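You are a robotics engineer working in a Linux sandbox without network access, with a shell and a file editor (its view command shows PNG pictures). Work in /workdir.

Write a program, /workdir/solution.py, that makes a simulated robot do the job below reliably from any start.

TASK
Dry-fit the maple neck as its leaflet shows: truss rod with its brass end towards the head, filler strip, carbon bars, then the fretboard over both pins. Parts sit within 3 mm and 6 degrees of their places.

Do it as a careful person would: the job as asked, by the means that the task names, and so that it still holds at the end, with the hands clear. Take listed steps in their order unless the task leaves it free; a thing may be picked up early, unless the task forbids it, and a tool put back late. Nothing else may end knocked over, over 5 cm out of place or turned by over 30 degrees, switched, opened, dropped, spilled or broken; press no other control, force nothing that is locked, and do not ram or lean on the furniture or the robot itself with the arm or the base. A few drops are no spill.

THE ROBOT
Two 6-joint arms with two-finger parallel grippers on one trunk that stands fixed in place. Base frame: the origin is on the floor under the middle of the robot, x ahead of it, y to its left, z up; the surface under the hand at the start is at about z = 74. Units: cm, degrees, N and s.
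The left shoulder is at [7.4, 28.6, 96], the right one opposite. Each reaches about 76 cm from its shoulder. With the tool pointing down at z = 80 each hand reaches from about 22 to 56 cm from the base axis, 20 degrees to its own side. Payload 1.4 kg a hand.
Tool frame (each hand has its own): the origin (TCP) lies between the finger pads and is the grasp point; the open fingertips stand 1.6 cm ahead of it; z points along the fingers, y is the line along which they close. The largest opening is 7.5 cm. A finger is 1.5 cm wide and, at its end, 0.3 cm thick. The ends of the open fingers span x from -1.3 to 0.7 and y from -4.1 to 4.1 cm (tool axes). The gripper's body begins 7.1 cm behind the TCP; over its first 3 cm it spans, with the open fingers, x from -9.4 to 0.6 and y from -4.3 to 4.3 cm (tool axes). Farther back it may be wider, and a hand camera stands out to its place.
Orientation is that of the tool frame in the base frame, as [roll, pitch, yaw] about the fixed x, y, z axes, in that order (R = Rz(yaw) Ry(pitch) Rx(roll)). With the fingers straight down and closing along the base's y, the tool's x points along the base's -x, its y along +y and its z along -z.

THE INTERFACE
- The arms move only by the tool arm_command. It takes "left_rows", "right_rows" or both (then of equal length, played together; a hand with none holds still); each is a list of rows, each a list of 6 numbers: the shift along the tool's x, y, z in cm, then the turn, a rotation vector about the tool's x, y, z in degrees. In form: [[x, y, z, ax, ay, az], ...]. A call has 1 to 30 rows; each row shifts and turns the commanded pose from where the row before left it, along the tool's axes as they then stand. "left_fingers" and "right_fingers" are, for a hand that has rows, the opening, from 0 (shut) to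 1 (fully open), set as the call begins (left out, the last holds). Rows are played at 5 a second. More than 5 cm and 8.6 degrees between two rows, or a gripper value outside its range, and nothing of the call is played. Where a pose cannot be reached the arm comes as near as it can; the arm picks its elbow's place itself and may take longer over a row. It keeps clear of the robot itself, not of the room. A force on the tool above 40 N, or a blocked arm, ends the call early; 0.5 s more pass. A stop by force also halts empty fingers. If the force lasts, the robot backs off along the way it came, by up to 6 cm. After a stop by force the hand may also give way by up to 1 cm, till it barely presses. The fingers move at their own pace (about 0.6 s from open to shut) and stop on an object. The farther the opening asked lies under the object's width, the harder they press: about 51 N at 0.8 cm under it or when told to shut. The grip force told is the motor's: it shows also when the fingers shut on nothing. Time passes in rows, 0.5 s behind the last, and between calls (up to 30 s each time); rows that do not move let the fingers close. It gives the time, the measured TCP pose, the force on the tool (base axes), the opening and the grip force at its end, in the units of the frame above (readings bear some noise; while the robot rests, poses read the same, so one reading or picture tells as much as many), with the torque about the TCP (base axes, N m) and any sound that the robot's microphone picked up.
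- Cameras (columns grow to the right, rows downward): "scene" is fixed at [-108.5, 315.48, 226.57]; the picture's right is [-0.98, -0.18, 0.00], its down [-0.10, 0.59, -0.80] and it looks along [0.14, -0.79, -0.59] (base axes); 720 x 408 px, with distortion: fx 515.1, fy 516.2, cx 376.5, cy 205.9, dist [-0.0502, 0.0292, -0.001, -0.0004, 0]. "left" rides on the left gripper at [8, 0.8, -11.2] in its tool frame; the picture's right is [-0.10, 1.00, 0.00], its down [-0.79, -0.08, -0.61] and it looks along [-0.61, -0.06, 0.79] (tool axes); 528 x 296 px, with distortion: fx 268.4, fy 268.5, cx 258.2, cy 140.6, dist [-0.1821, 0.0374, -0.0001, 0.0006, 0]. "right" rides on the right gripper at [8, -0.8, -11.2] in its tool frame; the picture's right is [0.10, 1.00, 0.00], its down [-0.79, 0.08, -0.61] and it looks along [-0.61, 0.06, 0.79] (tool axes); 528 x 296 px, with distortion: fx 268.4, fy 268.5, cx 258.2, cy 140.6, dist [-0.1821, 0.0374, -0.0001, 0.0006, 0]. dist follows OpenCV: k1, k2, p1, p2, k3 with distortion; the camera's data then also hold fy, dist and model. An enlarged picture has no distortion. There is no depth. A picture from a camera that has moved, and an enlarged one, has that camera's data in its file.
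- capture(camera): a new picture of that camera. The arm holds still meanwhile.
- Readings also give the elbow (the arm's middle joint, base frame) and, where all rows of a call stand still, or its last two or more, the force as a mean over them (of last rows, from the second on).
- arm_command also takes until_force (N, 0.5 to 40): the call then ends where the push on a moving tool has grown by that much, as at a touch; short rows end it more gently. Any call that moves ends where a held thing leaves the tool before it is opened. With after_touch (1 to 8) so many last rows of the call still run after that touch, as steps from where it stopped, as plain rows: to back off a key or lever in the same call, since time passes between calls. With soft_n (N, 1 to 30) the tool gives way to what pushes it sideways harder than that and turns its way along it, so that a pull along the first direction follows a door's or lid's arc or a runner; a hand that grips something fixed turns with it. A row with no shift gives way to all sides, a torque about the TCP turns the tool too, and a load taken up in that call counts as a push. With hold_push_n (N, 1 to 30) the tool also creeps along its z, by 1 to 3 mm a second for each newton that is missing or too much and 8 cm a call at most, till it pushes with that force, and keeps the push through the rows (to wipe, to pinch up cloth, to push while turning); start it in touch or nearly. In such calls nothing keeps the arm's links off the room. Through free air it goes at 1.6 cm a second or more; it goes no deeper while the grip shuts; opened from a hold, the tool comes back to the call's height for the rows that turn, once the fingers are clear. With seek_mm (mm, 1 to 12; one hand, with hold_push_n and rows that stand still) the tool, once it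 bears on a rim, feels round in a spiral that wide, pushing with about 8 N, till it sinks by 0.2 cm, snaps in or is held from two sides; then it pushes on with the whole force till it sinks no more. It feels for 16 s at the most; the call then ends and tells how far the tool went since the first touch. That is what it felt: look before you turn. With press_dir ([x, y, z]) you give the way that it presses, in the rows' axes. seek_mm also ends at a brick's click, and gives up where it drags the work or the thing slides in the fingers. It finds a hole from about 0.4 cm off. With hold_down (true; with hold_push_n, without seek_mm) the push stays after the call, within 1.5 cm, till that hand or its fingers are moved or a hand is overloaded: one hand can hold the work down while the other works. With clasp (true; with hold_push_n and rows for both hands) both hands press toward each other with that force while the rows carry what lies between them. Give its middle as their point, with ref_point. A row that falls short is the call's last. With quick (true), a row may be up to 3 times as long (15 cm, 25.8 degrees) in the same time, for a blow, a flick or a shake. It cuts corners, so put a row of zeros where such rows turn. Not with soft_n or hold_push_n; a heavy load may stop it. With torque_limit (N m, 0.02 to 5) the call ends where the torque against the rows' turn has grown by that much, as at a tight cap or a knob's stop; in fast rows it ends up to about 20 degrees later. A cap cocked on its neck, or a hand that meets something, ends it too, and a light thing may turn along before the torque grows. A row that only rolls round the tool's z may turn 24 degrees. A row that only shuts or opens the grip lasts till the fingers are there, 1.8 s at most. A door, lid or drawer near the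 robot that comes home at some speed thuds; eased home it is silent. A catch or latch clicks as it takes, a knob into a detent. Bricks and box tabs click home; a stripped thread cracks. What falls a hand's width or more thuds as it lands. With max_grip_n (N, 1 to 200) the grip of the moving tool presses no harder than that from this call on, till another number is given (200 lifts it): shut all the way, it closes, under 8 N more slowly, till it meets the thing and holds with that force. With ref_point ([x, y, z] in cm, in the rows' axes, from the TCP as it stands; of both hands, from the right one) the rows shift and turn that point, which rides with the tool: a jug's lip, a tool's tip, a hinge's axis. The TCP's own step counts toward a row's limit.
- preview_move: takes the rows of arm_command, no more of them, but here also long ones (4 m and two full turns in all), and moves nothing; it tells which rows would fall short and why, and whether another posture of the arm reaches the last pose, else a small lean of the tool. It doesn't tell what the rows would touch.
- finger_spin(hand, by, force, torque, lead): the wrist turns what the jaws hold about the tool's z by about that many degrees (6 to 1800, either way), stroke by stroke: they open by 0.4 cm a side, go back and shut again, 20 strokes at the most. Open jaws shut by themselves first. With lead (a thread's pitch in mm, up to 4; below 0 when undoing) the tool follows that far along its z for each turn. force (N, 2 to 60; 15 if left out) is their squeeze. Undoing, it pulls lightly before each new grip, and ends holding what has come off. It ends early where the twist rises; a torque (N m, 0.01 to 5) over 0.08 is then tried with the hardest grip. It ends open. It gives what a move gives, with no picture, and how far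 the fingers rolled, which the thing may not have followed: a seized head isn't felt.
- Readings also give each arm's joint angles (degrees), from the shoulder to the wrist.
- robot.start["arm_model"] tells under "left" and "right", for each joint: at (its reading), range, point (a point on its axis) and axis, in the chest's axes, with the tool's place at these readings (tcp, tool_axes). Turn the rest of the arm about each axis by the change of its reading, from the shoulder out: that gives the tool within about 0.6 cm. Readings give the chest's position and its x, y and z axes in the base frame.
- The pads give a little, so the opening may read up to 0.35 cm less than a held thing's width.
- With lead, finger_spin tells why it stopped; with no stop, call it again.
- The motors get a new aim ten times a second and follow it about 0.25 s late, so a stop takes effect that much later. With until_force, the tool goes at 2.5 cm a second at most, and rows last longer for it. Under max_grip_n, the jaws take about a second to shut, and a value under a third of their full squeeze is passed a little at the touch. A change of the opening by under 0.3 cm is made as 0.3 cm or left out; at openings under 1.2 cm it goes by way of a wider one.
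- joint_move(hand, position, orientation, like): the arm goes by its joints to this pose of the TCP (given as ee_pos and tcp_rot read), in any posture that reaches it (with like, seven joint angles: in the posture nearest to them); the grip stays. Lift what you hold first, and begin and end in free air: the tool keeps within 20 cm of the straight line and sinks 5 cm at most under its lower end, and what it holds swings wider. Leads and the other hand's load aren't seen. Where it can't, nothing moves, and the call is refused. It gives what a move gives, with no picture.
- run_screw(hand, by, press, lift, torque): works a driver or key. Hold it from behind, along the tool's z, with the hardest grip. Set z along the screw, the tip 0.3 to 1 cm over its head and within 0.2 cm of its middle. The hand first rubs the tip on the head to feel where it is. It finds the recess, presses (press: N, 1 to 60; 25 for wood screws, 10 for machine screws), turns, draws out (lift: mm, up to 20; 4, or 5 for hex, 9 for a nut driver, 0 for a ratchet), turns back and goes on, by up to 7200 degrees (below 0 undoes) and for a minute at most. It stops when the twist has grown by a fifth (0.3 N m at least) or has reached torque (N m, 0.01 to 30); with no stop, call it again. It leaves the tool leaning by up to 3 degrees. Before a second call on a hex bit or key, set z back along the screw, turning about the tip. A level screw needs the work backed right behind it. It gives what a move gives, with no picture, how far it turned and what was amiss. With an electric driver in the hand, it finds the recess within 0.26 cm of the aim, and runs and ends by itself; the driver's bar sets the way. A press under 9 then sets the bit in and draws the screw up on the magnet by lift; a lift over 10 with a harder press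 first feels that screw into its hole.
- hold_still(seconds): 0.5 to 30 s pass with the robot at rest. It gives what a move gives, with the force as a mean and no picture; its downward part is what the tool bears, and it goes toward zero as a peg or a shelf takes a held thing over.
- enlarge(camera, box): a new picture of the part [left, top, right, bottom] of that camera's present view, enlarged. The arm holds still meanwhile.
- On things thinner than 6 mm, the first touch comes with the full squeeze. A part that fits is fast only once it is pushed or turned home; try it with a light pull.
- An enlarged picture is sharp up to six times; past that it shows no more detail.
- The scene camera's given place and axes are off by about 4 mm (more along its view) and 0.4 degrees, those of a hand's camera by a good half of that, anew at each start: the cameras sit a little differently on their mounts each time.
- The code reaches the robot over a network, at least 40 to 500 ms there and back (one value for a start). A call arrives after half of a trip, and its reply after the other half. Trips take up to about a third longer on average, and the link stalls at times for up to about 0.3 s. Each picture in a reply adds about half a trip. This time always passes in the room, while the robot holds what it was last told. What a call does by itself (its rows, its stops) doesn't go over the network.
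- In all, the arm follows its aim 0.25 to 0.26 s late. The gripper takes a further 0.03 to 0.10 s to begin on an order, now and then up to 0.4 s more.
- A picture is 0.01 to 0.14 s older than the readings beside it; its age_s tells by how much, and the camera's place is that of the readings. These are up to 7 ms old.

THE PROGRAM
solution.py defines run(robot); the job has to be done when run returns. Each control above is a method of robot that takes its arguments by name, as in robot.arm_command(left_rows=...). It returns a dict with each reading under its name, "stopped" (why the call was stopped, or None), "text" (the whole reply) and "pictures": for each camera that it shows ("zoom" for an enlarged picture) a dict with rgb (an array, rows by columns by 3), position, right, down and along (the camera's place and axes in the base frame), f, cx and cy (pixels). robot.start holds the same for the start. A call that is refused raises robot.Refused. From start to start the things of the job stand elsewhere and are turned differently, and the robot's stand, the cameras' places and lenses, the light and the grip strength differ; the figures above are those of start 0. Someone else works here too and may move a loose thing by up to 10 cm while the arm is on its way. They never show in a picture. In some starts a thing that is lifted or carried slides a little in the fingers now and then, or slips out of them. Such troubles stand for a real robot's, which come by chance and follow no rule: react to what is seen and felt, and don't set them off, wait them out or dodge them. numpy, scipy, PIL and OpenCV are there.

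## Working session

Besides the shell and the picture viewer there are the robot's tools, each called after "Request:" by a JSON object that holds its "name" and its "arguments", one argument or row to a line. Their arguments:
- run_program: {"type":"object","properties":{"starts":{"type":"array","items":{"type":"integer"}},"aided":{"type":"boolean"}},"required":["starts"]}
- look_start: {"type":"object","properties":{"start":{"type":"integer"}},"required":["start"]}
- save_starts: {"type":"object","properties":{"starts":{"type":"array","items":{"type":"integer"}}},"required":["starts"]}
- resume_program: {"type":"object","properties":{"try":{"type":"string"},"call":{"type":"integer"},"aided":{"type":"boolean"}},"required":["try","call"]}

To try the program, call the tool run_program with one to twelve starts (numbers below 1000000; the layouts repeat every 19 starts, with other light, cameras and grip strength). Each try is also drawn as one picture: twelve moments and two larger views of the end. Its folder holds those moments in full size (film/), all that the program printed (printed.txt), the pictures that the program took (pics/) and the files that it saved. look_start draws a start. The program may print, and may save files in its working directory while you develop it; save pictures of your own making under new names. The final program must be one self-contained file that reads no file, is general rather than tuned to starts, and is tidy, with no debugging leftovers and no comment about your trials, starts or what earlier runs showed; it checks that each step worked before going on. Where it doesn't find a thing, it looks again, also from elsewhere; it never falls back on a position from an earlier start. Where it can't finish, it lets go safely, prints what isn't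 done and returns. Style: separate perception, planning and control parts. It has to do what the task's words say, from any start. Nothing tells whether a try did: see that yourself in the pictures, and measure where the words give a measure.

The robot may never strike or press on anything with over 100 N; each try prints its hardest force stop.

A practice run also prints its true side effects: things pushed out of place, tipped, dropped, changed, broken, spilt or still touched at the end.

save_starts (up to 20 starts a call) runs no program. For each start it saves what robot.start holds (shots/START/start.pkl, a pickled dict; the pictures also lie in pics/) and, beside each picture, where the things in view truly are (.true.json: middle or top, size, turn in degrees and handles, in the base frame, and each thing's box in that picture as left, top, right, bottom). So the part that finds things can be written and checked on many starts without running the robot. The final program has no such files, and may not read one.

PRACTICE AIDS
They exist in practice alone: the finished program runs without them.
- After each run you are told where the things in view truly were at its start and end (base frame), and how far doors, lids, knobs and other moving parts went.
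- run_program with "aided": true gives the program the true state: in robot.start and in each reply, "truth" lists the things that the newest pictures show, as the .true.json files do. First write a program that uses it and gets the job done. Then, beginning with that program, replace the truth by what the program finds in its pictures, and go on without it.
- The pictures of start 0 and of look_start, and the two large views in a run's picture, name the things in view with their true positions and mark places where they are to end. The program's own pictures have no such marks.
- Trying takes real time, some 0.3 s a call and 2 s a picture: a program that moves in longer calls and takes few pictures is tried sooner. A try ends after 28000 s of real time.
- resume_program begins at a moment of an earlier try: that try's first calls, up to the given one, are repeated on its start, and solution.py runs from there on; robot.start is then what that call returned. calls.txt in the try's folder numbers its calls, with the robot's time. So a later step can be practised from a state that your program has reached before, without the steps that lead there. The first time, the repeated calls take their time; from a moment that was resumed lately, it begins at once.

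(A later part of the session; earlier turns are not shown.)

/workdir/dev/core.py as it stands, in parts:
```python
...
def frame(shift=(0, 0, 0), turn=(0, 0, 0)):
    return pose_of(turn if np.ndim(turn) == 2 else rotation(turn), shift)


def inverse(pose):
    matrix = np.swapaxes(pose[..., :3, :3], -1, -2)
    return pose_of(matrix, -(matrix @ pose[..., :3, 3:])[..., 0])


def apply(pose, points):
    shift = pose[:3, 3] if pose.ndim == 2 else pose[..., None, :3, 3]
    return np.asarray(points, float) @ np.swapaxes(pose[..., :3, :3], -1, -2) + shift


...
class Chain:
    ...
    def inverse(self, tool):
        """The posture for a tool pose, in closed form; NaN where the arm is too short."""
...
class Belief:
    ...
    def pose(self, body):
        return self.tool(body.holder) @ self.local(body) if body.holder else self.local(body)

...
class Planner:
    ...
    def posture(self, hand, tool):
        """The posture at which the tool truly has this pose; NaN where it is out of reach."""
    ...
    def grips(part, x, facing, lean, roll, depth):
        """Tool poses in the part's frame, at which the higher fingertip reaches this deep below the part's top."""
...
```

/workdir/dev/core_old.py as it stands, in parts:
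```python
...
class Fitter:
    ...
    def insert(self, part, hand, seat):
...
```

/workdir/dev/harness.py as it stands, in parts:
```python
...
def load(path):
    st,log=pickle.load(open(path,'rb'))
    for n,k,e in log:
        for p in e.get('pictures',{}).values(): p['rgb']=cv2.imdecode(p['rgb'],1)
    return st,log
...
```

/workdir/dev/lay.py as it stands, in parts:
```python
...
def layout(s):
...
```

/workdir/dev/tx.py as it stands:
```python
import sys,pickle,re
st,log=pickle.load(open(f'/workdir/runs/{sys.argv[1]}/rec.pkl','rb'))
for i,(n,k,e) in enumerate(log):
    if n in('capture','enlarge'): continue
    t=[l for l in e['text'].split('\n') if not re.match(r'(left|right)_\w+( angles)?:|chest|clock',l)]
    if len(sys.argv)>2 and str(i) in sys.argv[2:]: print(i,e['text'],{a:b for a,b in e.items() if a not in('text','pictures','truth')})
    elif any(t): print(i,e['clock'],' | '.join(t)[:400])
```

View /workdir/v/s.png

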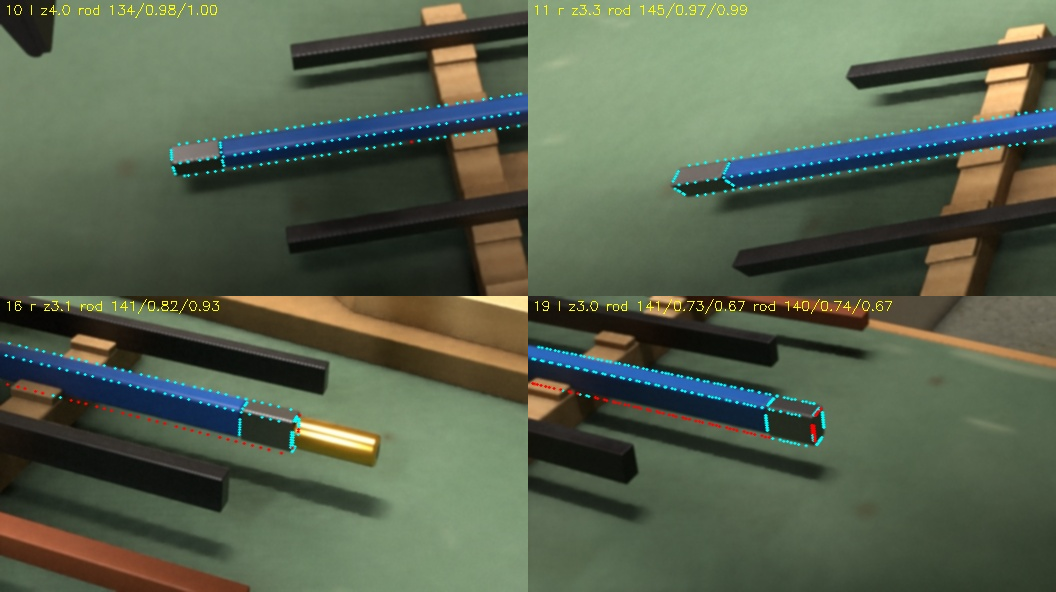

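```bash
cd /workdir && python3 - <<'EOF'
import sys; sys.path.insert(0,'dev')
from harness import *
st,log=load('runs/019_start25/rec.pkl')
P=[p['rgb'] for n,k,e in log if n in('capture','enlarge') for p in e['pictures'].values()]
ims=[cv2.resize(P[i-1][::-1,::-1,::-1][60:230,100:420],None,fx=3,fy=3,interpolation=cv2.INTER_CUBIC) for i in (16,19)]
cv2.imwrite('v/s.png',np.vstack(ims))
EOF
```

```text
(no output)
```

View /workdir/v/s.png

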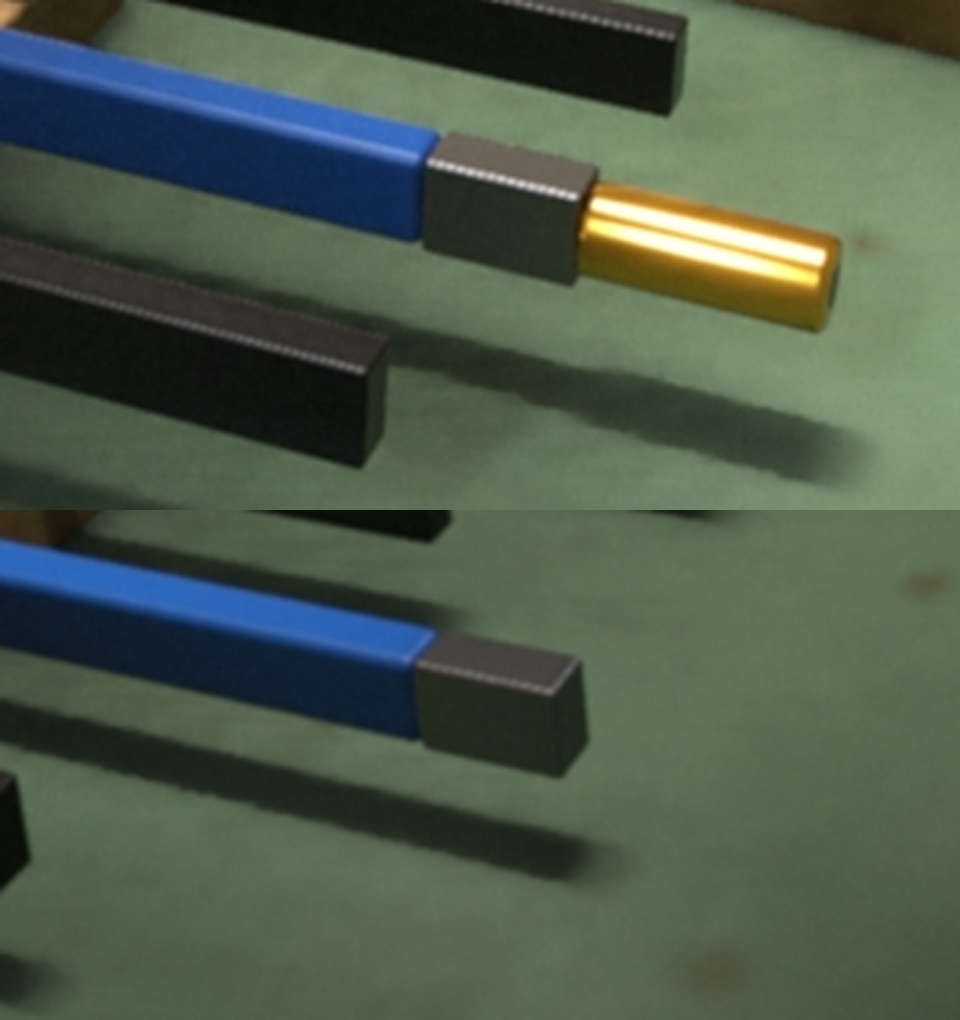

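```bash
cd /workdir && for s in 22 26 27 30 24; do echo == $s; grep -n "TROUBLE\|grip \[\|flush\|TEXT" runs/019_start$s/log.txt | cut -c1-130 | head -16; done
```

```text
== 22
19:[ 15.2] truss rod right [35.7  -7.93 76.13] grip [ 0.35 -0.    1.28] [ 0. 15.  0.]
91:[ 78.3] flush [True, True]
102:[ 84.8] filler strip right [29.69 -7.58 75.82] grip [ 0.36 -0.    1.4 ] [ 0. 15.  0.]
223:[180.4] TROUBLE the filler strip did not go into its channel
339:[261.2] TROUBLE the filler strip did not go into its channel
390:[303.5] flush [True, True]
401:[309.6] first carbon bar right [38.62 -9.15 76.12] grip [ 0.49 -0.    1.29] [ 0. 20.  0.]
454:[357.6] TROUBLE the right arm was held back
455:[357.6] TROUBLE the first carbon bar is out of reach
466:[365.9] first carbon bar right [32.53 -7.93 76.13] grip [ 0.49 -0.    1.29] [ 0. 20.  0.]
575:[454.8] TROUBLE the first carbon bar did not go into its channel
647:[515.8] TROUBLE the first carbon bar did not go into its channel
784:[609.7] TROUBLE the first carbon bar did not go into its channel
926:[705.9] TROUBLE the first carbon bar did not go into its channel
928:[710.6] TROUBLE the right arm has no free way
930:[711.8] TROUBLE the right arm has no free way
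== 26
21:[ 24.0] truss rod left [41.65  3.32 76.13] grip [-0.08 -0.    1.23] [ 0. -5.  0.]
142:[161.8] TROUBLE the truss rod did not go into its channel
177:[206.1] flush [True, True]
188:[214.4] filler strip left [36.98 -0.6  75.81] grip [-0.08 -0.    1.35] [ 0. -5.  0.]
240:[287.6] flush [True, True]
251:[295.7] first carbon bar left [39.48  1.19 76.16] grip [-0.08 -0.    1.23] [ 0. -5.  0.]
308:   TEXT ["left hand out of reach, approached as far as the arm can: row 1 (row 1: the arm can't take that pose from this postu
309:[367.2] TROUBLE the left arm did not finish a move: out of reach
311:[372.0] TROUBLE the first carbon bar is out of reach
322:[380.7] first carbon bar left [44.67  4.33 76.15] grip [-0.08 -0.    1.23] [ 0. -5.  0.]
386:[471.5] TROUBLE the first carbon bar did not go into its channel
457:[552.9] TROUBLE the first carbon bar did not go into its channel
505:[617.8] TROUBLE the first carbon bar did not go into its channel
553:[682.8] TROUBLE the first carbon bar did not go into its channel
601:[748.2] TROUBLE the first carbon bar did not go into its channel
649:[813.8] TROUBLE the first carbon bar did not go into its channel
== 27
19:[ 15.5] truss rod right [ 41.65 -12.84  76.13] grip [ 0.59 -0.    1.25] [ 0. 20.  0.]
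87:[ 84.1] flush [True, True]
98:[ 90.7] filler strip right [ 35.11 -12.47  75.8 ] grip [ 0.61 -0.    1.37] [ 0. 20.  0.]
220:[198.4] TROUBLE the filler strip did not go into its channel
296:[265.9] TROUBLE the filler strip did not go into its channel
388:[342.7] TROUBLE the filler strip did not go into its channel
468:[411.1] TROUBLE the filler strip did not go into its channel
600:[516.3] TROUBLE the right arm cannot reach far enough
602:[517.7] TROUBLE the filler strip is out of reach
628:[547.1] TROUBLE the filler strip was not found
653:[571.2] TROUBLE the filler strip was not found
== 30
19:[ 16.1] truss rod right [34.38  3.02 76.13] grip [ 0.49 -0.    1.29] [ 0. 20.  0.]
88:[ 87.2] flush [True, True]
99:[ 94.3] filler strip left [28.14  2.69 75.8 ] grip [-0.36 -0.    1.4 ] [  0. -15.   0.]
219:[202.5] TROUBLE the filler strip did not go into its channel
331:[292.9] TROUBLE the filler strip did not go into its channel
419:[370.8] TROUBLE the filler strip did not go into its channel
539:[464.4] TROUBLE the filler strip did not go into its channel
627:[541.6] TROUBLE the filler strip did not go into its channel
747:[635.9] TROUBLE the filler strip did not go into its channel
839:[714.7] TROUBLE the filler strip did not go into its channel
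939:[800.2] TROUBLE the filler strip did not go into its channel
== 24
19:[ 15.1] truss rod right [ 41.53 -17.2   76.13] grip [ 0.31 -0.    1.24] [ 0. 10.  0.]
75:[ 72.9] flush [True, True]
86:[ 79.7] filler strip right [ 35.48 -17.97  75.8 ] grip [ 0.32 -0.    1.36] [ 0. 10.  0.]
184:[181.0] TROUBLE the filler strip did not go into its channel
264:[249.7] TROUBLE the filler strip did not go into its channel
340:[317.0] TROUBLE the filler strip did not go into its channel
436:[393.0] TROUBLE the filler strip did not go into its channel
512:[459.0] TROUBLE the filler strip did not go into its channel
571:[506.0] flush [True, True]
582:[512.6] first carbon bar right [ 44.26 -17.76  76.13] grip [ 0.44 -0.    1.25] [ 0. 15.  0.]
653:[581.7] flush [True, True]
664:[588.4] second carbon bar right [ 37.87 -17.64  76.15] grip [ 0.18 -0.    1.22] [0. 5. 0.]
742:[672.5] flush [True, True]
784:[708.5] fretboard right [ 64.77 -15.16  75.81] grip [-0.3  -0.16  0.46] [10.65 44.61  1.09]
795:[726.3] TROUBLE the right arm was held back
797:[731.1] fretboard right [ 64.7  -15.09  75.81] grip [-0.29 -0.13  0.46] [ 9.48 44.88  3.93]
```

```bash
cd /workdir && sed -n 436,455p runs/019_start22/log.txt | cut -c1-190; echo; sed -n 296,311p runs/019_start26/log.txt | cut -c1-330; echo;  sed -n 100,175p runs/019_start30/log.txt | grep -v "pic " | cut -c1-190
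```

```text
[340.5] hover sW [0.41 0.1  0.54 0.41 0.09 0.86 0.4  0.08 1.18]
   go r 347s #339 [50.7 -6.4 79.3] dq [ 0.2  0.6 -0.1  0.1  1.1  0.1] eq [-0.   0.7 -0.2 -0.3  0.  -0.1] e [ 0.06 -0.01 -0.53] F [-4.8, -1.9, 0.0] gap 0.38
   pic 216 r z2.4 neck 280/0.99 bar 58/1.00
   pic 217 l z2.3 neck 349/0.99 bar 89/1.00
[347.4] enter ss [ 0.62 -0.06 -0.94  0.61 -0.02 -0.15  0.59  0.02  0.64]
   go r 349s #342 [50.7 -5.7 79.4] dq [ 0.7 -0.7  0.2 -0.8 -0.6  0.8] eq [-0.2  0.7 -0.3  0.2  0.3 -0.3] e [ 0.03 -0.29 -0.49] F [-1.5, -2.4, 0.0] gap 0.38
   pic 218 r z2.4 neck 275/0.99 bar 59/1.00
   pic 219 l z2.3 neck 319/0.99 bar 92/0.99
[349.3] sink ss [ 0.02 -0.07 -0.71  0.01 -0.03 -0.13 -0.    0.01  0.44]
   go r 351s #345 [50.7 -5.6 79.4] dq [ 0.5 -0.7  0.3 -0.6 -0.3  0.5] eq [-0.3  0.7 -0.3  0.5  0.3 -0.4] e [-0.05 -0.46 -0.5 ] F [0.6, -1.9, -0.3] gap 0.38
   pic 220 r z2.4 neck 278/1.00 bar 59/1.00
   pic 221 l z2.3 neck 312/1.00 bar 92/1.00
[350.7] sink ss [-0.09 -0.05 -0.67 -0.1  -0.04 -0.09 -0.11 -0.02  0.48]
   go r 352s #348 [50.8 -5.8 79. ] dq [-0.1 -0.7  1.8 -2.4 -2.1  0.1] eq [-0.3  0.6 -0.7  1.2  1.1 -0.3] e [-0.03 -0.68 -0.29] F [-8.5, -2.8, 1.6] gap 0.38
   pic 222 r z2.4 neck 274/0.99 bar 58/1.00
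   pic 223 l z2.3 neck 355/1.00 bar 91/1.00
[352.5] sink ss [-0.11 -0.02 -0.74 -0.11 -0.02 -0.47 -0.11 -0.02 -0.2 ]
   go r 358s #353 [50.7 -5.8 83.1] dq [ -0.   -0.4 -12.8  13.2   0.   -0. ] eq [-0.2  2.8 -1.3  0.2  0.1 -0.3] e [ 0.   -0.26 -1.83] F [4.3, 3.0, 0.6] gap 1.37
[357.6] TROUBLE the right arm was held back
[357.6] TROUBLE the first carbon bar is out of reach

   go l 358s #234 [46.2 18.  79.1] dq [ 0.6 -0.3 -0.2 -2.7 -0.5  0.6] eq [-0.5  0.3  0.2  2.6  0.5 -0.5] e [-1.03  0.92 -0.1 ] F [0.0, 1.7, 3.0] gap 0.36
   pic 145 l z2.3 neck 280/1.00 bar 55/1.00
   pic 146 r z2.5 neck 400/0.99 bar 82/1.00
[357.8] sink ss [-0.09  0.01 -0.89 -0.08 -0.03 -0.46 -0.08 -0.07 -0.02]
   go l 360s #237 [46.4 17.9 79.1] dq [ 0.7 -0.3 -0.2 -3.4 -0.5  0.6] eq [-0.6  0.3  0.1  3.2  0.5 -0.6] e [-1.21  1.08 -0.04] F [0.8, 2.4, 1.7] gap 0.36
   pic 147 l z2.3 neck 279/1.00 bar 56/1.00
   pic 148 r z2.5 neck 362/0.99 bar 83/1.00
[360.5] sink ss [ 0.17 -0.02 -0.83  0.17 -0.05 -0.45  0.18 -0.07 -0.07]
   go l 363s #240 [46.4 18.1 79.1] dq [ 0.2 -0.3  0.2 -4.1 -1.6  0.1] eq [-0.2  0.2  0.1  3.8  1.5 -0.2] e [-1.38  1.16  0.09] F [-0.5, -0.4, 4.9] gap 0.36
   pic 149 l z2.2 neck 282/1.00 bar 55/1.00
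   pic 150 r z2.4 neck 362/0.99 bar 84/0.98
[363.3] sink ss [ 0.22 -0.03 -0.78  0.22 -0.05 -0.45  0.23 -0.07 -0.12]
   TEXT ["left hand out of reach, approached as far as the arm can: row 1 (row 1: the arm can't take that pose from this posture; short by 0.0 cm and 4.0 degrees)"]
[367.2] TROUBLE the left arm did not finish a move: out of reach
   go l 372s #246 [46.2 18.8 84.8] dq [-0.1 -4.4 -6.2 10.6 -0.  -0.1] eq [-0.2  0.4  0.2 -0.   0.1 -0.1] e [-0.08  0.2  -0.33] F [1.1, -0.3, -1.0] gap 2.58
[372.0] TROUBLE the first carbon bar is out of reach

   go l 101s #78 [28.4  1.4 83.4] dq [  6.6  12.2  16.7 -33.5 -16.7 -80.4] eq [-0.1  0.2  0.   0.3 -0.1 -0.3] e [-0.08  0.14 -0.14] F [-0.7, -0.6, 1.7] gap 7.5
   go r 104s #79 [ 27.8 -19.3  86.4] dq [ -5.4  -3.6  31.4 -34.4  -5.2 -35.1] eq [ 0.1 -0.6 -0.6  0.5 -0.  -0.2] e [0.23 0.14 0.45] F [2.3, 2.1, -0.2] gap 7.47
[103.9] see [3, 2, 3]
   go l 108s #83 [28.2  1.6 78.8] dq [  0.2   5.3   4.2 -10.1   0.3   0.3] eq [ 0.1  0.2  0.3 -0.1  0.1  0.3] e [-0.2   0.18 -0.25] F [0.7, 0.9, 1.3] gap 2.23
[107.6] grasp miss [-0.28 -0.14  1.3 ]
   go l 110s #85 [28.4  1.5 77.4] dq [-0.1  2.1  0.6 -3.1 -0.1 -0.4] eq [-0.1  0.   0.1 -0.   0.1 -0. ] e [ 0.01  0.13 -0.07] F [0.7, 0.0, 2.1] gap 2.23
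[110.2] grasp miss [-0.21  0.05 -0.05]
[111.9] gap 0.47
   go l 115s #89 [28.8  1.8 83.5] dq [-0.1 -8.3 -4.4 12.6  0.  -0.1] eq [-0.2  0.1 -0.2  0.1  0.3 -0.2] e [0.21 0.08 0.03] F [-1.8, 0.4, -3.8] gap 0.47
[115.3] see [3, 2, 3]
[115.3] filler strip in hand 0.47 [-0.14 -0.02 -0.19] [-0.76  0.01  0.19]
   go l 120s #94 [49.2 -0.6 84.6] dq [-16.3  38.6 -67.6  32.1  -4.8 -15.9] eq [-0.1 -0.3  0.1 -0.3 -0.1 -0.3] e [ 0.14 -0.02  0.21] F [-7.1, 3.6, -1.4] gap 0.47
   go r 122s #95 [ 43.6 -20.3  88.3] dq [-10.9  14.2 -13.4 -21.   -1.8  -7.7] eq [-0.1  0.  -0.5  0.7 -0.3 -0.2] e [0.06 0.01 0.16] F [-2.9, 0.0, 0.2] gap 7.47
[122.0] see [3, 2, 3]
   go l 126s #99 [48.8 -1.  80.5] dq [ 0.1  2.9  3.2 -5.2  0.   0.5] eq [ 0.  -0.3  1.  -0.7 -0.1  0. ] e [-0.1   0.02 -0.14] F [2.8, -1.1, 1.8] gap 0.47
[125.7] hover sW [ 0.36 -0.1   0.5   0.36 -0.09  0.89  0.35 -0.08  1.29]
   go l 134s #103 [49.1 -0.7 79.7] dq [-0.6  1.  -1.   0.  -1.5 -0.4] eq [ 0.   0.2  0.5 -0.3 -0.1 -0. ] e [-0.16  0.06 -0.44] F [-5.0, 1.8, 0.1] gap 0.47
[134.1] enter sW [ 0.42 -0.03 -0.63  0.4  -0.01  0.11  0.39  0.01  0.85]
   go l 137s #106 [49.1 -0.2 79.7] dq [-0.2 -0.2 -0.5  0.9  0.5 -0.2] eq [-0.1  0.2  0.4 -0.1  0.1 -0.1] e [-0.12  0.21 -0.4 ] F [-2.0, 1.0, -0.2] gap 0.47
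[136.6] sink sW [-0.11 -0.04 -0.35 -0.12 -0.    0.08 -0.12  0.03  0.51]
   go l 139s #109 [49.2 -0.3 79.8] dq [ 0.1 -0.2 -0.4 -0.1 -0.3  0.2] eq [-0.1  0.2  0.2  0.1  0.  -0.1] e [-0.09  0.21 -0.31] F [-1.4, 0.0, 0.9] gap 0.47
[138.8] sink sW [-0.05 -0.06 -0.32 -0.06  0.05  0.17 -0.06  0.15  0.66]
   go l 141s #112 [48.9 -0.8 79.7] dq [ 0.7  0.3 -0.2 -0.5  1.2  0.3] eq [ 0.  -0.1  0.1  0.3 -0.1 -0. ] e [-0.14  0.04  0.08] F [-2.3, 1.9, 1.1] gap 0.47
[141.1] sink sW [ 0.16 -0.04 -0.12  0.16 -0.03  0.08  0.16 -0.03  0.28]
   go l 143s #115 [49.  -0.7 79.5] dq [-0.   0.1  0.9 -1.3  0.6  0. ] eq [ 0.   0.1 -0.8  0.9 -0.1  0.2] e [-0.03 -0.04  0.3 ] F [-0.3, 1.4, 1.5] gap 0.47
[143.0] sink sW [ 0.11 -0.03 -0.21  0.11  0.08 -0.1   0.11  0.19  0.02]
   go l 145s #118 [49.  -0.7 79.5] dq [-0.  -0.1  1.4 -1.3  0.1 -0.4] eq [ 0.1 -0.1 -1.1  1.   0.1  0.2] e [ 0.08 -0.19  0.62] F [5.4, -3.5, 4.9] gap 0.47
[145.2] sink sW [ 0.13  0.08 -0.14  0.13  0.08 -0.08  0.13  0.09 -0.03]
   go l 148s #121 [49.  -0.7 81.8] dq [-0.1 -1.4 -3.   4.4 -0.  -0.1] eq [ 0.1  0.2  0.2 -0.1  0.1  0. ] e [-0.13 -0.01 -0.28] F [-4.6, 3.2, -3.9] gap 0.47
[148.4] withdraw sW [ 0.09  0.01  2.02  0.09 -0.01  2.04  0.09 -0.02  2.06]
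   go l 151s #124 [48.9 -0.9 80.5] dq [-0.2  1.2  0.1 -1.3 -1.3 -0. ] eq [ 0.   0.2  0.1  0.1 -0.   0. ] e [-0.13  0.03 -0.24] F [-5.7, 4.2, -0.1] gap 0.47
[151.4] hover sW [ 0.32 -0.05  0.61  0.32 -0.05  0.91  0.31 -0.05  1.21]
   go l 161s #128 [49.2 -0.6 79.9] dq [-0.6  0.5 -0.  -0.8 -1.8 -0.3] eq [-0.   0.1  0.4 -0.1  0.1 -0.2] e [-0.13  0.14 -0.34] F [-5.4, 3.9, 0.5] gap 0.47
[160.8] enter sW [ 0.35  0.02 -0.34  0.35 -0.03  0.24  0.34 -0.07  0.81]
   go l 163s #131 [49.1 -0.3 79.6] dq [-0.5 -0.1 -0.4  0.6 -0.5 -0.2] eq [ 0.1  0.2  0.9 -0.7  0.2 -0.2] e [-0.18  0.13 -0.65] F [-1.7, 1.4, 0.6] gap 0.47
[163.0] sink sW [ 0.03  0.01 -0.58  0.03 -0.04 -0.05  0.02 -0.09  0.48]
   go l 165s #134 [49.  -0.6 79.6] dq [ 0.5 -0.2 -0.3 -0.1  1.5  0.7] eq [-0.1  0.3  0.   0.1 -0.4 -0.1] e [-0.15  0.07 -0.32] F [4.9, -1.8, 1.4] gap 0.47
[165.4] sink sW [-0.02 -0.07 -0.26 -0.03 -0.   -0.07 -0.03  0.07  0.13]
   go l 167s #137 [49.  -0.6 79.5] dq [ 0.3 -0.3  0.6 -0.9  0.9  0.2] eq [ 0.   0.3 -0.6  0.9 -0.1 -0. ] e [-0.17  0.07 -0.04] F [4.5, -2.8, 3.1] gap 0.47
```

```bash
cd /workdir && sed -n 785,812p runs/019_start22/log.txt | grep -v "pic " | cut -c1-190; echo; sed -n 505,560p runs/019_start27/log.txt | grep -v "pic " | cut -c1-190; python3 dev/tx.py 019_start22 352 353 | cut -c1-400 | grep -v "^[0-9]* [0-9.]* " | head -50
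```

```text
   go r 612s #610 [49.6 -7.3 86.5] dq [-0.2 -4.8  0.7  4.4 -0.1 -0.2] eq [-0.   0.1  0.3  0.  -0.2 -0.4] e [-0.1  -0.05 -0.22] F [1.2, -0.8, -2.1] gap 0.38
   go r 614s #611 [49.7 -6.8 85.3] dq [ 0.1  3.9 -2.4  0.3 -0.   0.7] eq [-0.1  0.3 -3.   1.7 -0.3 -0.2] e [0.26 0.09 0.97] F [3.6, 1.1, 0.7] gap 0.38
   go l 615s #612 [44.7 14.4 87.6] dq [-0.1  0.1 -0.5  0.4  0.1 -0.1] eq [ 0.  -0.1  0.4 -0.2  0.4 -0.1] e [-0.11  0.14 -0.14] F [-0.5, -0.5, -2.5] gap 7.49
[615.0] see [3, 2, 3]
   go r 618s #616 [50.  -6.8 80.8] dq [-0.1  3.6  3.  -5.5  0.3  0.1] eq [-0.  -0.3  0.4 -0.4 -0.2 -0. ] e [0.03 0.08 0.02] F [-11.5, -5.7, -0.1] gap 0.38
[618.2] hover sW [ 1.1  -1.12  0.92  1.1  -1.15  1.07  1.1  -1.18  1.22]
   go r 621s #619 [50.  -6.9 80.6] dq [ 0.1  1.1 -2.2  1.3  0.5 -0.1] eq [-0.1  0.3 -0.2  0.1 -0.1  0.1] e [-0.02 -0.06 -0.14] F [-8.0, -4.5, -1.6] gap 0.38
[621.4] hover sW [ 1.43 -1.22  0.55  1.42 -1.28  0.9   1.42 -1.35  1.25]
   go r 625s #622 [50.2 -6.8 80.6] dq [ 0.1  0.5 -1.2  0.6 -0.1 -0.1] eq [-0.1  1.9 -3.9  2.1  0.1 -0.3] e [ 0.16 -0.07  0.02] F [2.7, 0.9, 0.3] gap 0.38
[624.6] hover sW [ 1.36 -1.28  0.54  1.36 -1.18  0.94  1.35 -1.08  1.33]
   go r 628s #625 [50.1 -6.6 81.3] dq [ 0.1 -3.2  6.3 -3.3 -0.3  0.3] eq [ 0.  -1.1  0.9 -0.7 -0.   0.3] e [0.19 0.18 0.58] F [0.8, -1.4, -0.1] gap 0.38
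[627.7] hover sW [ 1.02 -0.98  1.53  1.02 -1.03  1.62  1.02 -1.07  1.71]
   go r 630s #628 [51.  -6.3 79.8] dq [ 0.2  2.3 -0.9 -2.3  1.4 -0.1] eq [ 0.1  1.1 -2.7  1.2  0.   0.2] e [0.21 0.19 0.23] F [-3.2, -2.2, 0.7] gap 0.38
[629.8] enter/settle sW [ 0.84 -0.12 -0.03  0.83 -0.19  0.16  0.83 -0.27  0.36]
   go r 632s #631 [51.2 -6.3 79.7] dq [-0.2 -1.1  2.7 -1.9 -1.  -0.5] eq [ 0.1  1.  -2.1  1.3  0.1 -0.3] e [0.04 0.04 0.07] F [-5.2, -2.2, 1.1] gap 0.38

[442.6] hover sW [ 0.9  -0.63  0.97  0.9  -0.54  1.26  0.9  -0.45  1.55]
   go r 446s #397 [53.6 -0.7 81. ] dq [ 0.  -0.7  2.1 -1.3  0.   0.3] eq [ 0.1  0.8 -2.4  1.1  0.1  0.3] e [0.2  0.16 0.33] F [-3.7, -1.7, -0.1] gap 0.47
[446.3] hover sW [ 0.75 -0.28  1.12  0.75 -0.36  1.36  0.75 -0.44  1.61]
   go r 450s #400 [53.7 -0.8 81.2] dq [-0.1 -0.9  2.6 -1.2 -0.  -0.3] eq [-0.  -1.2  1.2 -0.9  0.  -0. ] e [0.21 0.09 0.56] F [-4.8, -2.6, 1.2] gap 0.47
[450.0] hover sW [ 0.84 -0.28  1.4   0.84 -0.3   1.57  0.84 -0.31  1.73]
   go r 454s #403 [53.7 -0.8 81. ] dq [ 0.1  1.4 -1.6  1.2 -0.   0.1] eq [-0.1  0.1 -1.   0.1  0.  -0.1] e [0.31 0.08 0.36] F [-3.8, -2.2, -0.7] gap 0.47
[453.7] hover sW [ 0.85 -0.25  1.2   0.85 -0.27  1.4   0.85 -0.28  1.6 ]
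   go r 456s #406 [53.6 -0.6 80. ] dq [ 0.4  0.6  1.  -1.4  0.7  0.4] eq [-0.1  0.  -0.1  0.2 -0.1  0.1] e [ 0.03 -0.1   0.03] F [-3.0, -1.4, 1.0] gap 0.47
[455.6] enter/settle sW [ 0.69 -0.31 -0.06  0.68 -0.36  0.4   0.68 -0.41  0.87]
   go r 458s #409 [54.1 -0.6 79.4] dq [-0.  -0.   0.1 -1.1 -0.4 -0.3] eq [-0.1  0.4  0.6 -0.8 -0.2 -0.1] e [-0.   -0.04 -0.63] F [3.6, 2.5, -0.8] gap 0.47
[457.7] enter/settle sW [ 0.45 -0.04 -0.02  0.44 -0.01 -0.22  0.44  0.02 -0.42]
   go r 459s #412 [54.  -0.7 79.6] dq [-0.1 -0.4 -0.6  0.8 -0.7 -0. ] eq [-0.2  0.4  0.5 -0.5 -0.  -0.3] e [-0.06 -0.18 -0.62] F [0.9, 1.4, 0.1] gap 0.47
[459.4] enter/settle sW [ 0.56 -0.09  0.29  0.55 -0.05 -0.11  0.55 -0.01 -0.5 ]
   go r 461s #415 [54.3 -0.6 79.9] dq [ 0.2 -0.4 -0.5  0.3 -0.1  0.4] eq [-0.2  1.2 -1.8  0.7 -0.  -0. ] e [ 0.15 -0.13 -0.3 ] F [2.7, 1.7, 0.9] gap 0.47
[461.4] enter/settle sW [0.45 0.28 0.42 0.45 0.19 0.23 0.45 0.11 0.05]
   go r 470s #419 [53.5 -0.4 79.6] dq [ 0.8 -1.2  1.8 -0.3  1.9  0.3] eq [-0.2 -0.4  1.5 -0.4 -0.6  0. ] e [-0.26 -0.14 -0.3 ] F [2.2, 0.1, -1.0] gap 0.47
[470.3] enter sW [ 0.48 -0.47 -0.06  0.48 -0.47  0.02  0.48 -0.47  0.11]
   go r 473s #422 [53.2 -1.  82.3] dq [-0.1 -2.3 -1.   3.2 -0.1 -0.1] eq [-0.1 -0.2 -0.1  0.7 -0.3 -0.2] e [-0.16 -0.12  0.21] F [3.9, 3.2, -1.5] gap 0.47
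[472.8] withdraw sW [ 0.86 -1.    2.6   0.86 -0.93  2.65  0.86 -0.85  2.7 ]
   go r 476s #425 [53.4 -0.8 80.8] dq [ 0.   2.  -0.4 -1.2  0.7  0.2] eq [-0.1  0.5 -1.2  0.6 -0.3 -0.1] e [0.11 0.03 0.15] F [-4.3, -2.2, 0.1] gap 0.47
[475.6] hover sW [ 0.92 -0.62  1.05  0.92 -0.61  1.23  0.92 -0.6   1.41]
   go r 479s #428 [53.1 -1.  80.5] dq [ 0.1 -1.7  3.9 -1.8  0.3  0.1] eq [ 0.  -0.7  1.4 -0.8 -0.1  0. ] e [-0.07  0.   -0.03] F [2.0, 2.1, -1.1] gap 0.47
[479.1] hover sW [ 1.11 -0.87  0.58  1.1  -0.9   0.89  1.1  -0.92  1.2 ]
   go r 483s #431 [53.1 -1.1 80.6] dq [-0.   0.8 -1.8  1.   0.  -0. ] eq [-0.1 -0.8  1.7 -0.9  0.3 -0.2] e [-0.   -0.16 -0.04] F [2.4, 0.7, 0.0] gap 0.47
[482.8] hover sW [ 1.18 -0.86  0.59  1.18 -0.84  0.96  1.18 -0.82  1.32]
   go r 486s #434 [53.  -1.  80.6] dq [ 0.1  0.9 -1.8  1.  -0.3  0.1] eq [-0.1 -0.2  0.4  0.2 -0.2 -0. ] e [-0.17 -0.07 -0.01] F [0.0, -1.0, 0.7] gap 0.47
[486.4] hover sW [ 1.1  -1.    0.77  1.09 -1.    1.06  1.09 -1.    1.35]
   go r 489s #437 [53.6 -0.7 80. ] dq [ 0.6  0.2 -0.4 -2.6  2.2  0.7] eq [ 0.1  0.2  0.4  0.5 -0.2  0.2] e [-0.41 -0.08 -0.41] F [-3.8, -1.1, 0.0] gap 0.47
352 clock: 357.6
left_ee_pos: [44.55, 12.69, 87.77]
left_tcp_rot: [-177.2, 36.4, 169.5]
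left_ft_force: [-2.0, -0.3, 0.1]
left_torque: [0.04, 0.03, -0.05]
left_finger_gap: 7.49
left_finger_force: 0.0
left_joint angles: [25.3, 15.8, 0.0, 115.5, 12.6, 96.0, 11.9]
left_elbow: [14.3, 26.1, 121.39]
right_ee_pos: [50.67, -5.78, 83.13]
right_tcp_rot: [174.4, 17.0, -88.9]
right_ft_force: [4.3, 3.0, 0.6]
right_torque: [-0.02, 0.05, -0.01]
right_finger_gap: 1.37
right_finger_force: 0.1
right_joint angles: [27.0, 68.2, 0.0, 31.3, 78.0, 72.3, -64.5]
right_elbow: [29.61, -17.89, 105.81]
chest position: [-0.02, 0.02, 96.01]
chest axes: [[1.0, 0.0, 0.0], [0.0, 1.0, 0.0], [0.0, 0.0, 1.0]] {'stopped': None, 'clock': 357.6, 'left_ee_pos': [44.55, 12.69, 87.77], 'left_tcp_rot': [-177.2, 36.4, 169.5], 'left_ft_force': [-2.0, -0.3, 0.1], 'left_torque': [0.04, 0.03, -0.05], 'left_finger_gap': 7.49, 'left_finger_force': 0.0, 'left_joint angles': [25.3, 15.8, 0.0, 115.5, 12.6, 96.0, 11.9], 'left_elbow': [14.3, 26.1, 121.39], '
353 clock: 360.5
left_ee_pos: [26.64, 3.68, 95.35]
left_tcp_rot: [179.5, 1.4, 167.7]
left_ft_force: [0.7, 1.4, -1.3]
left_torque: [-0.02, -0.06, -0.1]
left_finger_gap: 7.49
left_finger_force: 0.2
left_joint angles: [48.1, 20.9, 0.0, 85.6, 72.7, 91.2, 35.7]
left_elbow: [13.58, 21.52, 120.71]
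right_ee_pos: [50.66, -5.8, 83.1]
right_tcp_rot: [174.4, 16.9, -89.0]
right_ft_force: [-0.7, 0.7, 0.6]
right_torque: [0.02, 0.02, -0.02]
right_finger_gap: 1.37
right_finger_force: 0.0
right_joint angles: [27.0, 68.3, 0.0, 31.3, 78.1, 72.3, -64.5]
right_elbow: [29.61, -17.89, 105.81]
left joints allow a turn about the tool's z of: [30.0, -80.0]
chest position: [-0.02, 0.02, 96.01]
chest axes: [[1.0, 0.0, 0.0], [0.0, 1.0, 0.0], [0.0, 0.0, 1.0]] {'stopped': None, 'clock': 360.5, 'left_ee_pos': [26.64, 3.68, 95.35], 'left_tcp_rot': [179.5, 1.4, 167.7], 'left_ft_force': [0.7, 1.4, -1.3], 'left_torque': [-0.02, -0.06, -0.1], 'left_finger_gap': 7.49, 'left_finger_force': 0.2, 'left_joint angles': [48.1, 20.9, 0.0, 85.6, 72.7, 91.2, 35.7], 'left_elbow': [13.58, 21.52, 120.71], 'ri
```

```bash
cd /workdir/dev && cat lay.py /tmp/a.py; cat > /tmp/b.py <<'EOF'
import sys; sys.path.insert(0,'/workdir/dev')
from lay import *
for s in (3,11,5,8,6,2):
    F=layout(s); B=F.belief; P=F.planner; part=F.parts[2]; seat=B.pose(F.neck)@frame((*part.seat[:2],1))
    print('layout',s,B.pose(F.neck)[:2,3].round(1))
    for hand in HANDS:
        sh=np.sign(apply(inverse(seat),B.arms[hand].chain.points[0])[0])
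        for shift in (0,4,8):
            lean=rad(np.array([0,15,25,35,45.])); facing=np.full(5,0 if sh<0 else np.pi)
            g=P.grips(part,np.full(5,sh*shift),facing,lean,np.zeros(5),0.42)
            q=P.posture(hand,seat@g); print('  ',hand,shift,np.degrees(q[:,2]).round(0),'j5',np.degrees(q[:,4]).round(0),'j4',np.degrees(q[:,3]).round(0))
c=B.arms['left'].chain; print(c.points, np.degrees(c.low),np.degrees(c.high))
EOF
PYTHONPATH=.:$PYTHONPATH python3 /tmp/b.py
```

```text
import sys; sys.path.insert(0,'/workdir/dev')
from harness import *
import json,glob
def layout(s):
    st=pickle.load(open(f'/workdir/shots/{s}/start.pkl','rb')); L=[]
    for f in glob.glob(f'/workdir/shots/{s}/pics/*.true.json'):
        d=json.load(open(f)); L+=d if isinstance(d,list) else d.get('things',d)
    get=lambda n:[t for t in L if t['name']==n]
    class R: start=st
    F=Fitter(R)
    if get('bushing block'): b=get('bushing block')[0]; N=frame((*b['centre'][:2],77.4),rad(b['yaw'])*Z_AXIS)@frame((43.5,17.5,0))
    else: b=get('slotted fretboard')[0]; N=frame((*b['centre'][:2],77.4),rad(round(b['yaw']/45)*45)*Z_AXIS)@frame((-3,-11,0)); print('(guessed)')
    F.belief.put(F.neck,N,np.ones(6))
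    t=get('slotted fretboard')[0]; F.belief.put(F.parts[-1],frame((*t['centre'][:2],75.8),rad(t['yaw'])*Z_AXIS),np.ones(6))
    return F,get
def desc(F,h,T,g):
    if h is None: return 'none'
    q=F.planner.posture(h,T@g); R=g[:3,:3]
    return '%s x%.1f roll %.1f lean %.0f yaw %.0f q %s'%(h[0],apply(g,TIP_Z*Z_AXIS)[0],np.degrees(np.arcsin(R[2,1])),-np.degrees(np.arcsin(R[2,0])),np.degrees(np.arctan(R[0,1]/R[1,1])),np.degrees(q).round().astype(int))
from lay import *
for s in (map(int,sys.argv[1:]) if sys.argv[1:] else range(19)):
    F,get=layout(s); part=F.parts[-1]; P=F.belief.pose(part)
    t0=time.time(); c,h,g=F.planner.choose_grip(part,P); t1=time.time()
    print(s,P[:2,3],'%.1f'%c,desc(F,h,P,g),'%.1fs'%(t1-t0))
    sw=F.planner.choose_swing(part)
    if sw[0]:
        c,h,g=F.planner.choose_grip(part,sw[1]); print('     swing',sw[0][0],sw[1][:2,3],'%.1f'%c,desc(F,h,sw[1],g))
        h,g=F.planner.choose_hook(part,sw[0]); print('     hook',desc(F,h,P,g),'%.1fs'%(time.time()-t1))Traceback (most recent call last):
  File "/tmp/b.py", line 4, in <module>
    F=layout(s); B=F.belief; P=F.planner; part=F.parts[2]; seat=B.pose(F.neck)@frame((*part.seat[:2],1))
                   ^^^^^^^^
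AttributeError: 'tuple' object has no attribute 'belief'
```

```bash
cd /workdir/dev && sed -i 's/F=layout(s);/F,_=layout(s);/' /tmp/b.py && PYTHONPATH=.:$PYTHONPATH python3 /tmp/b.py
```

```text
layout 3 [49. -5.]
   left 0 [nan nan 31. 54. 67.] j5 [nan nan 70. 61. 52.] j4 [nan nan 60. 43. 28.]
   left 4 [nan nan 50. 64. 74.] j5 [nan nan 69. 60. 50.] j4 [nan nan 53. 40. 28.]
   left 8 [nan 47. 61. 71. 79.] j5 [nan 77. 68. 58. 49.] j4 [nan 61. 49. 39. 30.]
   right 0 [nan 53. 65. 74. 81.] j5 [nan 77. 68. 58. 48.] j4 [nan 58. 48. 39. 31.]
   right 4 [44. 63. 71. 78. 83.] j5 [90. 76. 67. 57. 46.] j4 [69. 54. 47. 40. 34.]
   right 8 [57. 70. 76. 81. 84.] j5 [90. 76. 66. 56. 46.] j4 [63. 52. 47. 42. 39.]
layout 11 [49.  0.]
   left 0 [nan 32. 53. 66. 75.] j5 [nan 78. 69. 59. 50.] j4 [nan 67. 51. 40. 29.]
   left 4 [nan 50. 63. 73. 80.] j5 [nan 77. 68. 58. 48.] j4 [nan 59. 48. 39. 30.]
   left 8 [40. 61. 70. 77. 83.] j5 [90. 77. 67. 57. 47.] j4 [71. 55. 47. 40. 33.]
   right 0 [nan 32. 53. 66. 75.] j5 [nan 78. 69. 59. 50.] j4 [nan 67. 52. 40. 29.]
   right 4 [nan 50. 63. 72. 80.] j5 [nan 77. 68. 58. 48.] j4 [nan 59. 48. 39. 30.]
   right 8 [40. 61. 70. 77. 82.] j5 [90. 77. 67. 57. 47.] j4 [71. 55. 47. 40. 33.]
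layout 5 [ 54. -10.]
   left 0 [nan nan nan nan nan] j5 [nan nan nan nan nan] j4 [nan nan nan nan nan]
   left 4 [nan nan nan nan 32.] j5 [nan nan nan nan 51.] j4 [nan nan nan nan 47.]
   left 8 [nan nan nan nan 46.] j5 [nan nan nan nan 50.] j4 [nan nan nan nan 43.]
   right 0 [nan 30. 45. 54. 60.] j5 [nan 76. 66. 56. 46.] j4 [nan 71. 60. 53. 47.]
   right 4 [nan 43. 52. 57. 61.] j5 [nan 76. 66. 56. 45.] j4 [nan 66. 59. 55. 52.]
   right 8 [36. 50. 55. 58. 59.] j5 [90. 75. 65. 55. 45.] j4 [73. 64. 60. 58. 57.]
(guessed)
layout 8 [54.1 -7.8]
   left 0 [nan nan nan nan nan] j5 [nan nan nan nan nan] j4 [nan nan nan nan nan]
   left 4 [nan nan nan nan 40.] j5 [nan nan nan nan 50.] j4 [nan nan nan nan 45.]
   left 8 [nan nan nan 32. 50.] j5 [nan nan nan 59. 49.] j4 [nan nan nan 58. 43.]
   right 0 [nan nan 40. 51. 59.] j5 [nan nan 67. 57. 46.] j4 [nan nan 62. 53. 46.]
   right 4 [nan 36. 48. 56. 60.] j5 [nan 76. 66. 56. 46.] j4 [nan 69. 60. 54. 50.]
   right 8 [nan 46. 53. 58. 60.] j5 [nan 76. 65. 55. 45.] j4 [nan 65. 60. 56. 54.]
layout 6 [45.2 17. ]
   left 0 [ 74.  96. 108. 120. 130.] j5 [90. 83. 77. 71. 65.] j4 [ 55.  32.  18.   2. -14.]
   left 4 [ 88. 107. 118. 128. 137.] j5 [90. 82. 76. 70. 62.] j4 [ 49.  28.  15.   1. -15.]
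   left 8 [100. 116. 126. 135. 143.] j5 [90. 81. 75. 67. 59.] j4 [ 43.  25.  13.  -0. -15.]
   right 0 [nan nan nan nan nan] j5 [nan nan nan nan nan] j4 [nan nan nan nan nan]
   right 4 [nan nan nan nan nan] j5 [nan nan nan nan nan] j4 [nan nan nan nan nan]
   right 8 [nan nan nan nan nan] j5 [nan nan nan nan nan] j4 [nan nan nan nan nan]
layout 2 [ 49. -10.]
   left 0 [nan nan nan 32. 55.] j5 [nan nan nan 63. 54.] j4 [nan nan nan 51. 31.]
   left 4 [nan nan nan 51. 65.] j5 [nan nan nan 61. 52.] j4 [nan nan nan 44. 29.]
   left 8 [nan nan 46. 62. 73.] j5 [nan nan 69. 60. 51.] j4 [nan nan 54. 40. 28.]
   right 0 [48. 65. 73. 79. 83.] j5 [90. 76. 67. 56. 46.] j4 [67. 54. 47. 41. 35.]
   right 4 [59. 71. 77. 81. 84.] j5 [90. 76. 66. 56. 45.] j4 [62. 52. 47. 43. 40.]
   right 8 [67. 76. 79. 82. 82.] j5 [90. 75. 65. 55. 45.] j4 [58. 51. 48. 46. 46.]
[[  6.    30.    91.91]
 [  8.    29.99  96.  ]
 [  8.    29.99 122.4 ]
 [ 32.51  29.98 128.4 ]
 [ 39.9   29.99 132.35]
 [ 43.44  29.98 128.4 ]] [-145.  -85.   24.  -85.    5. -115.] [170. 115. 172.  85. 175. 115.]
```

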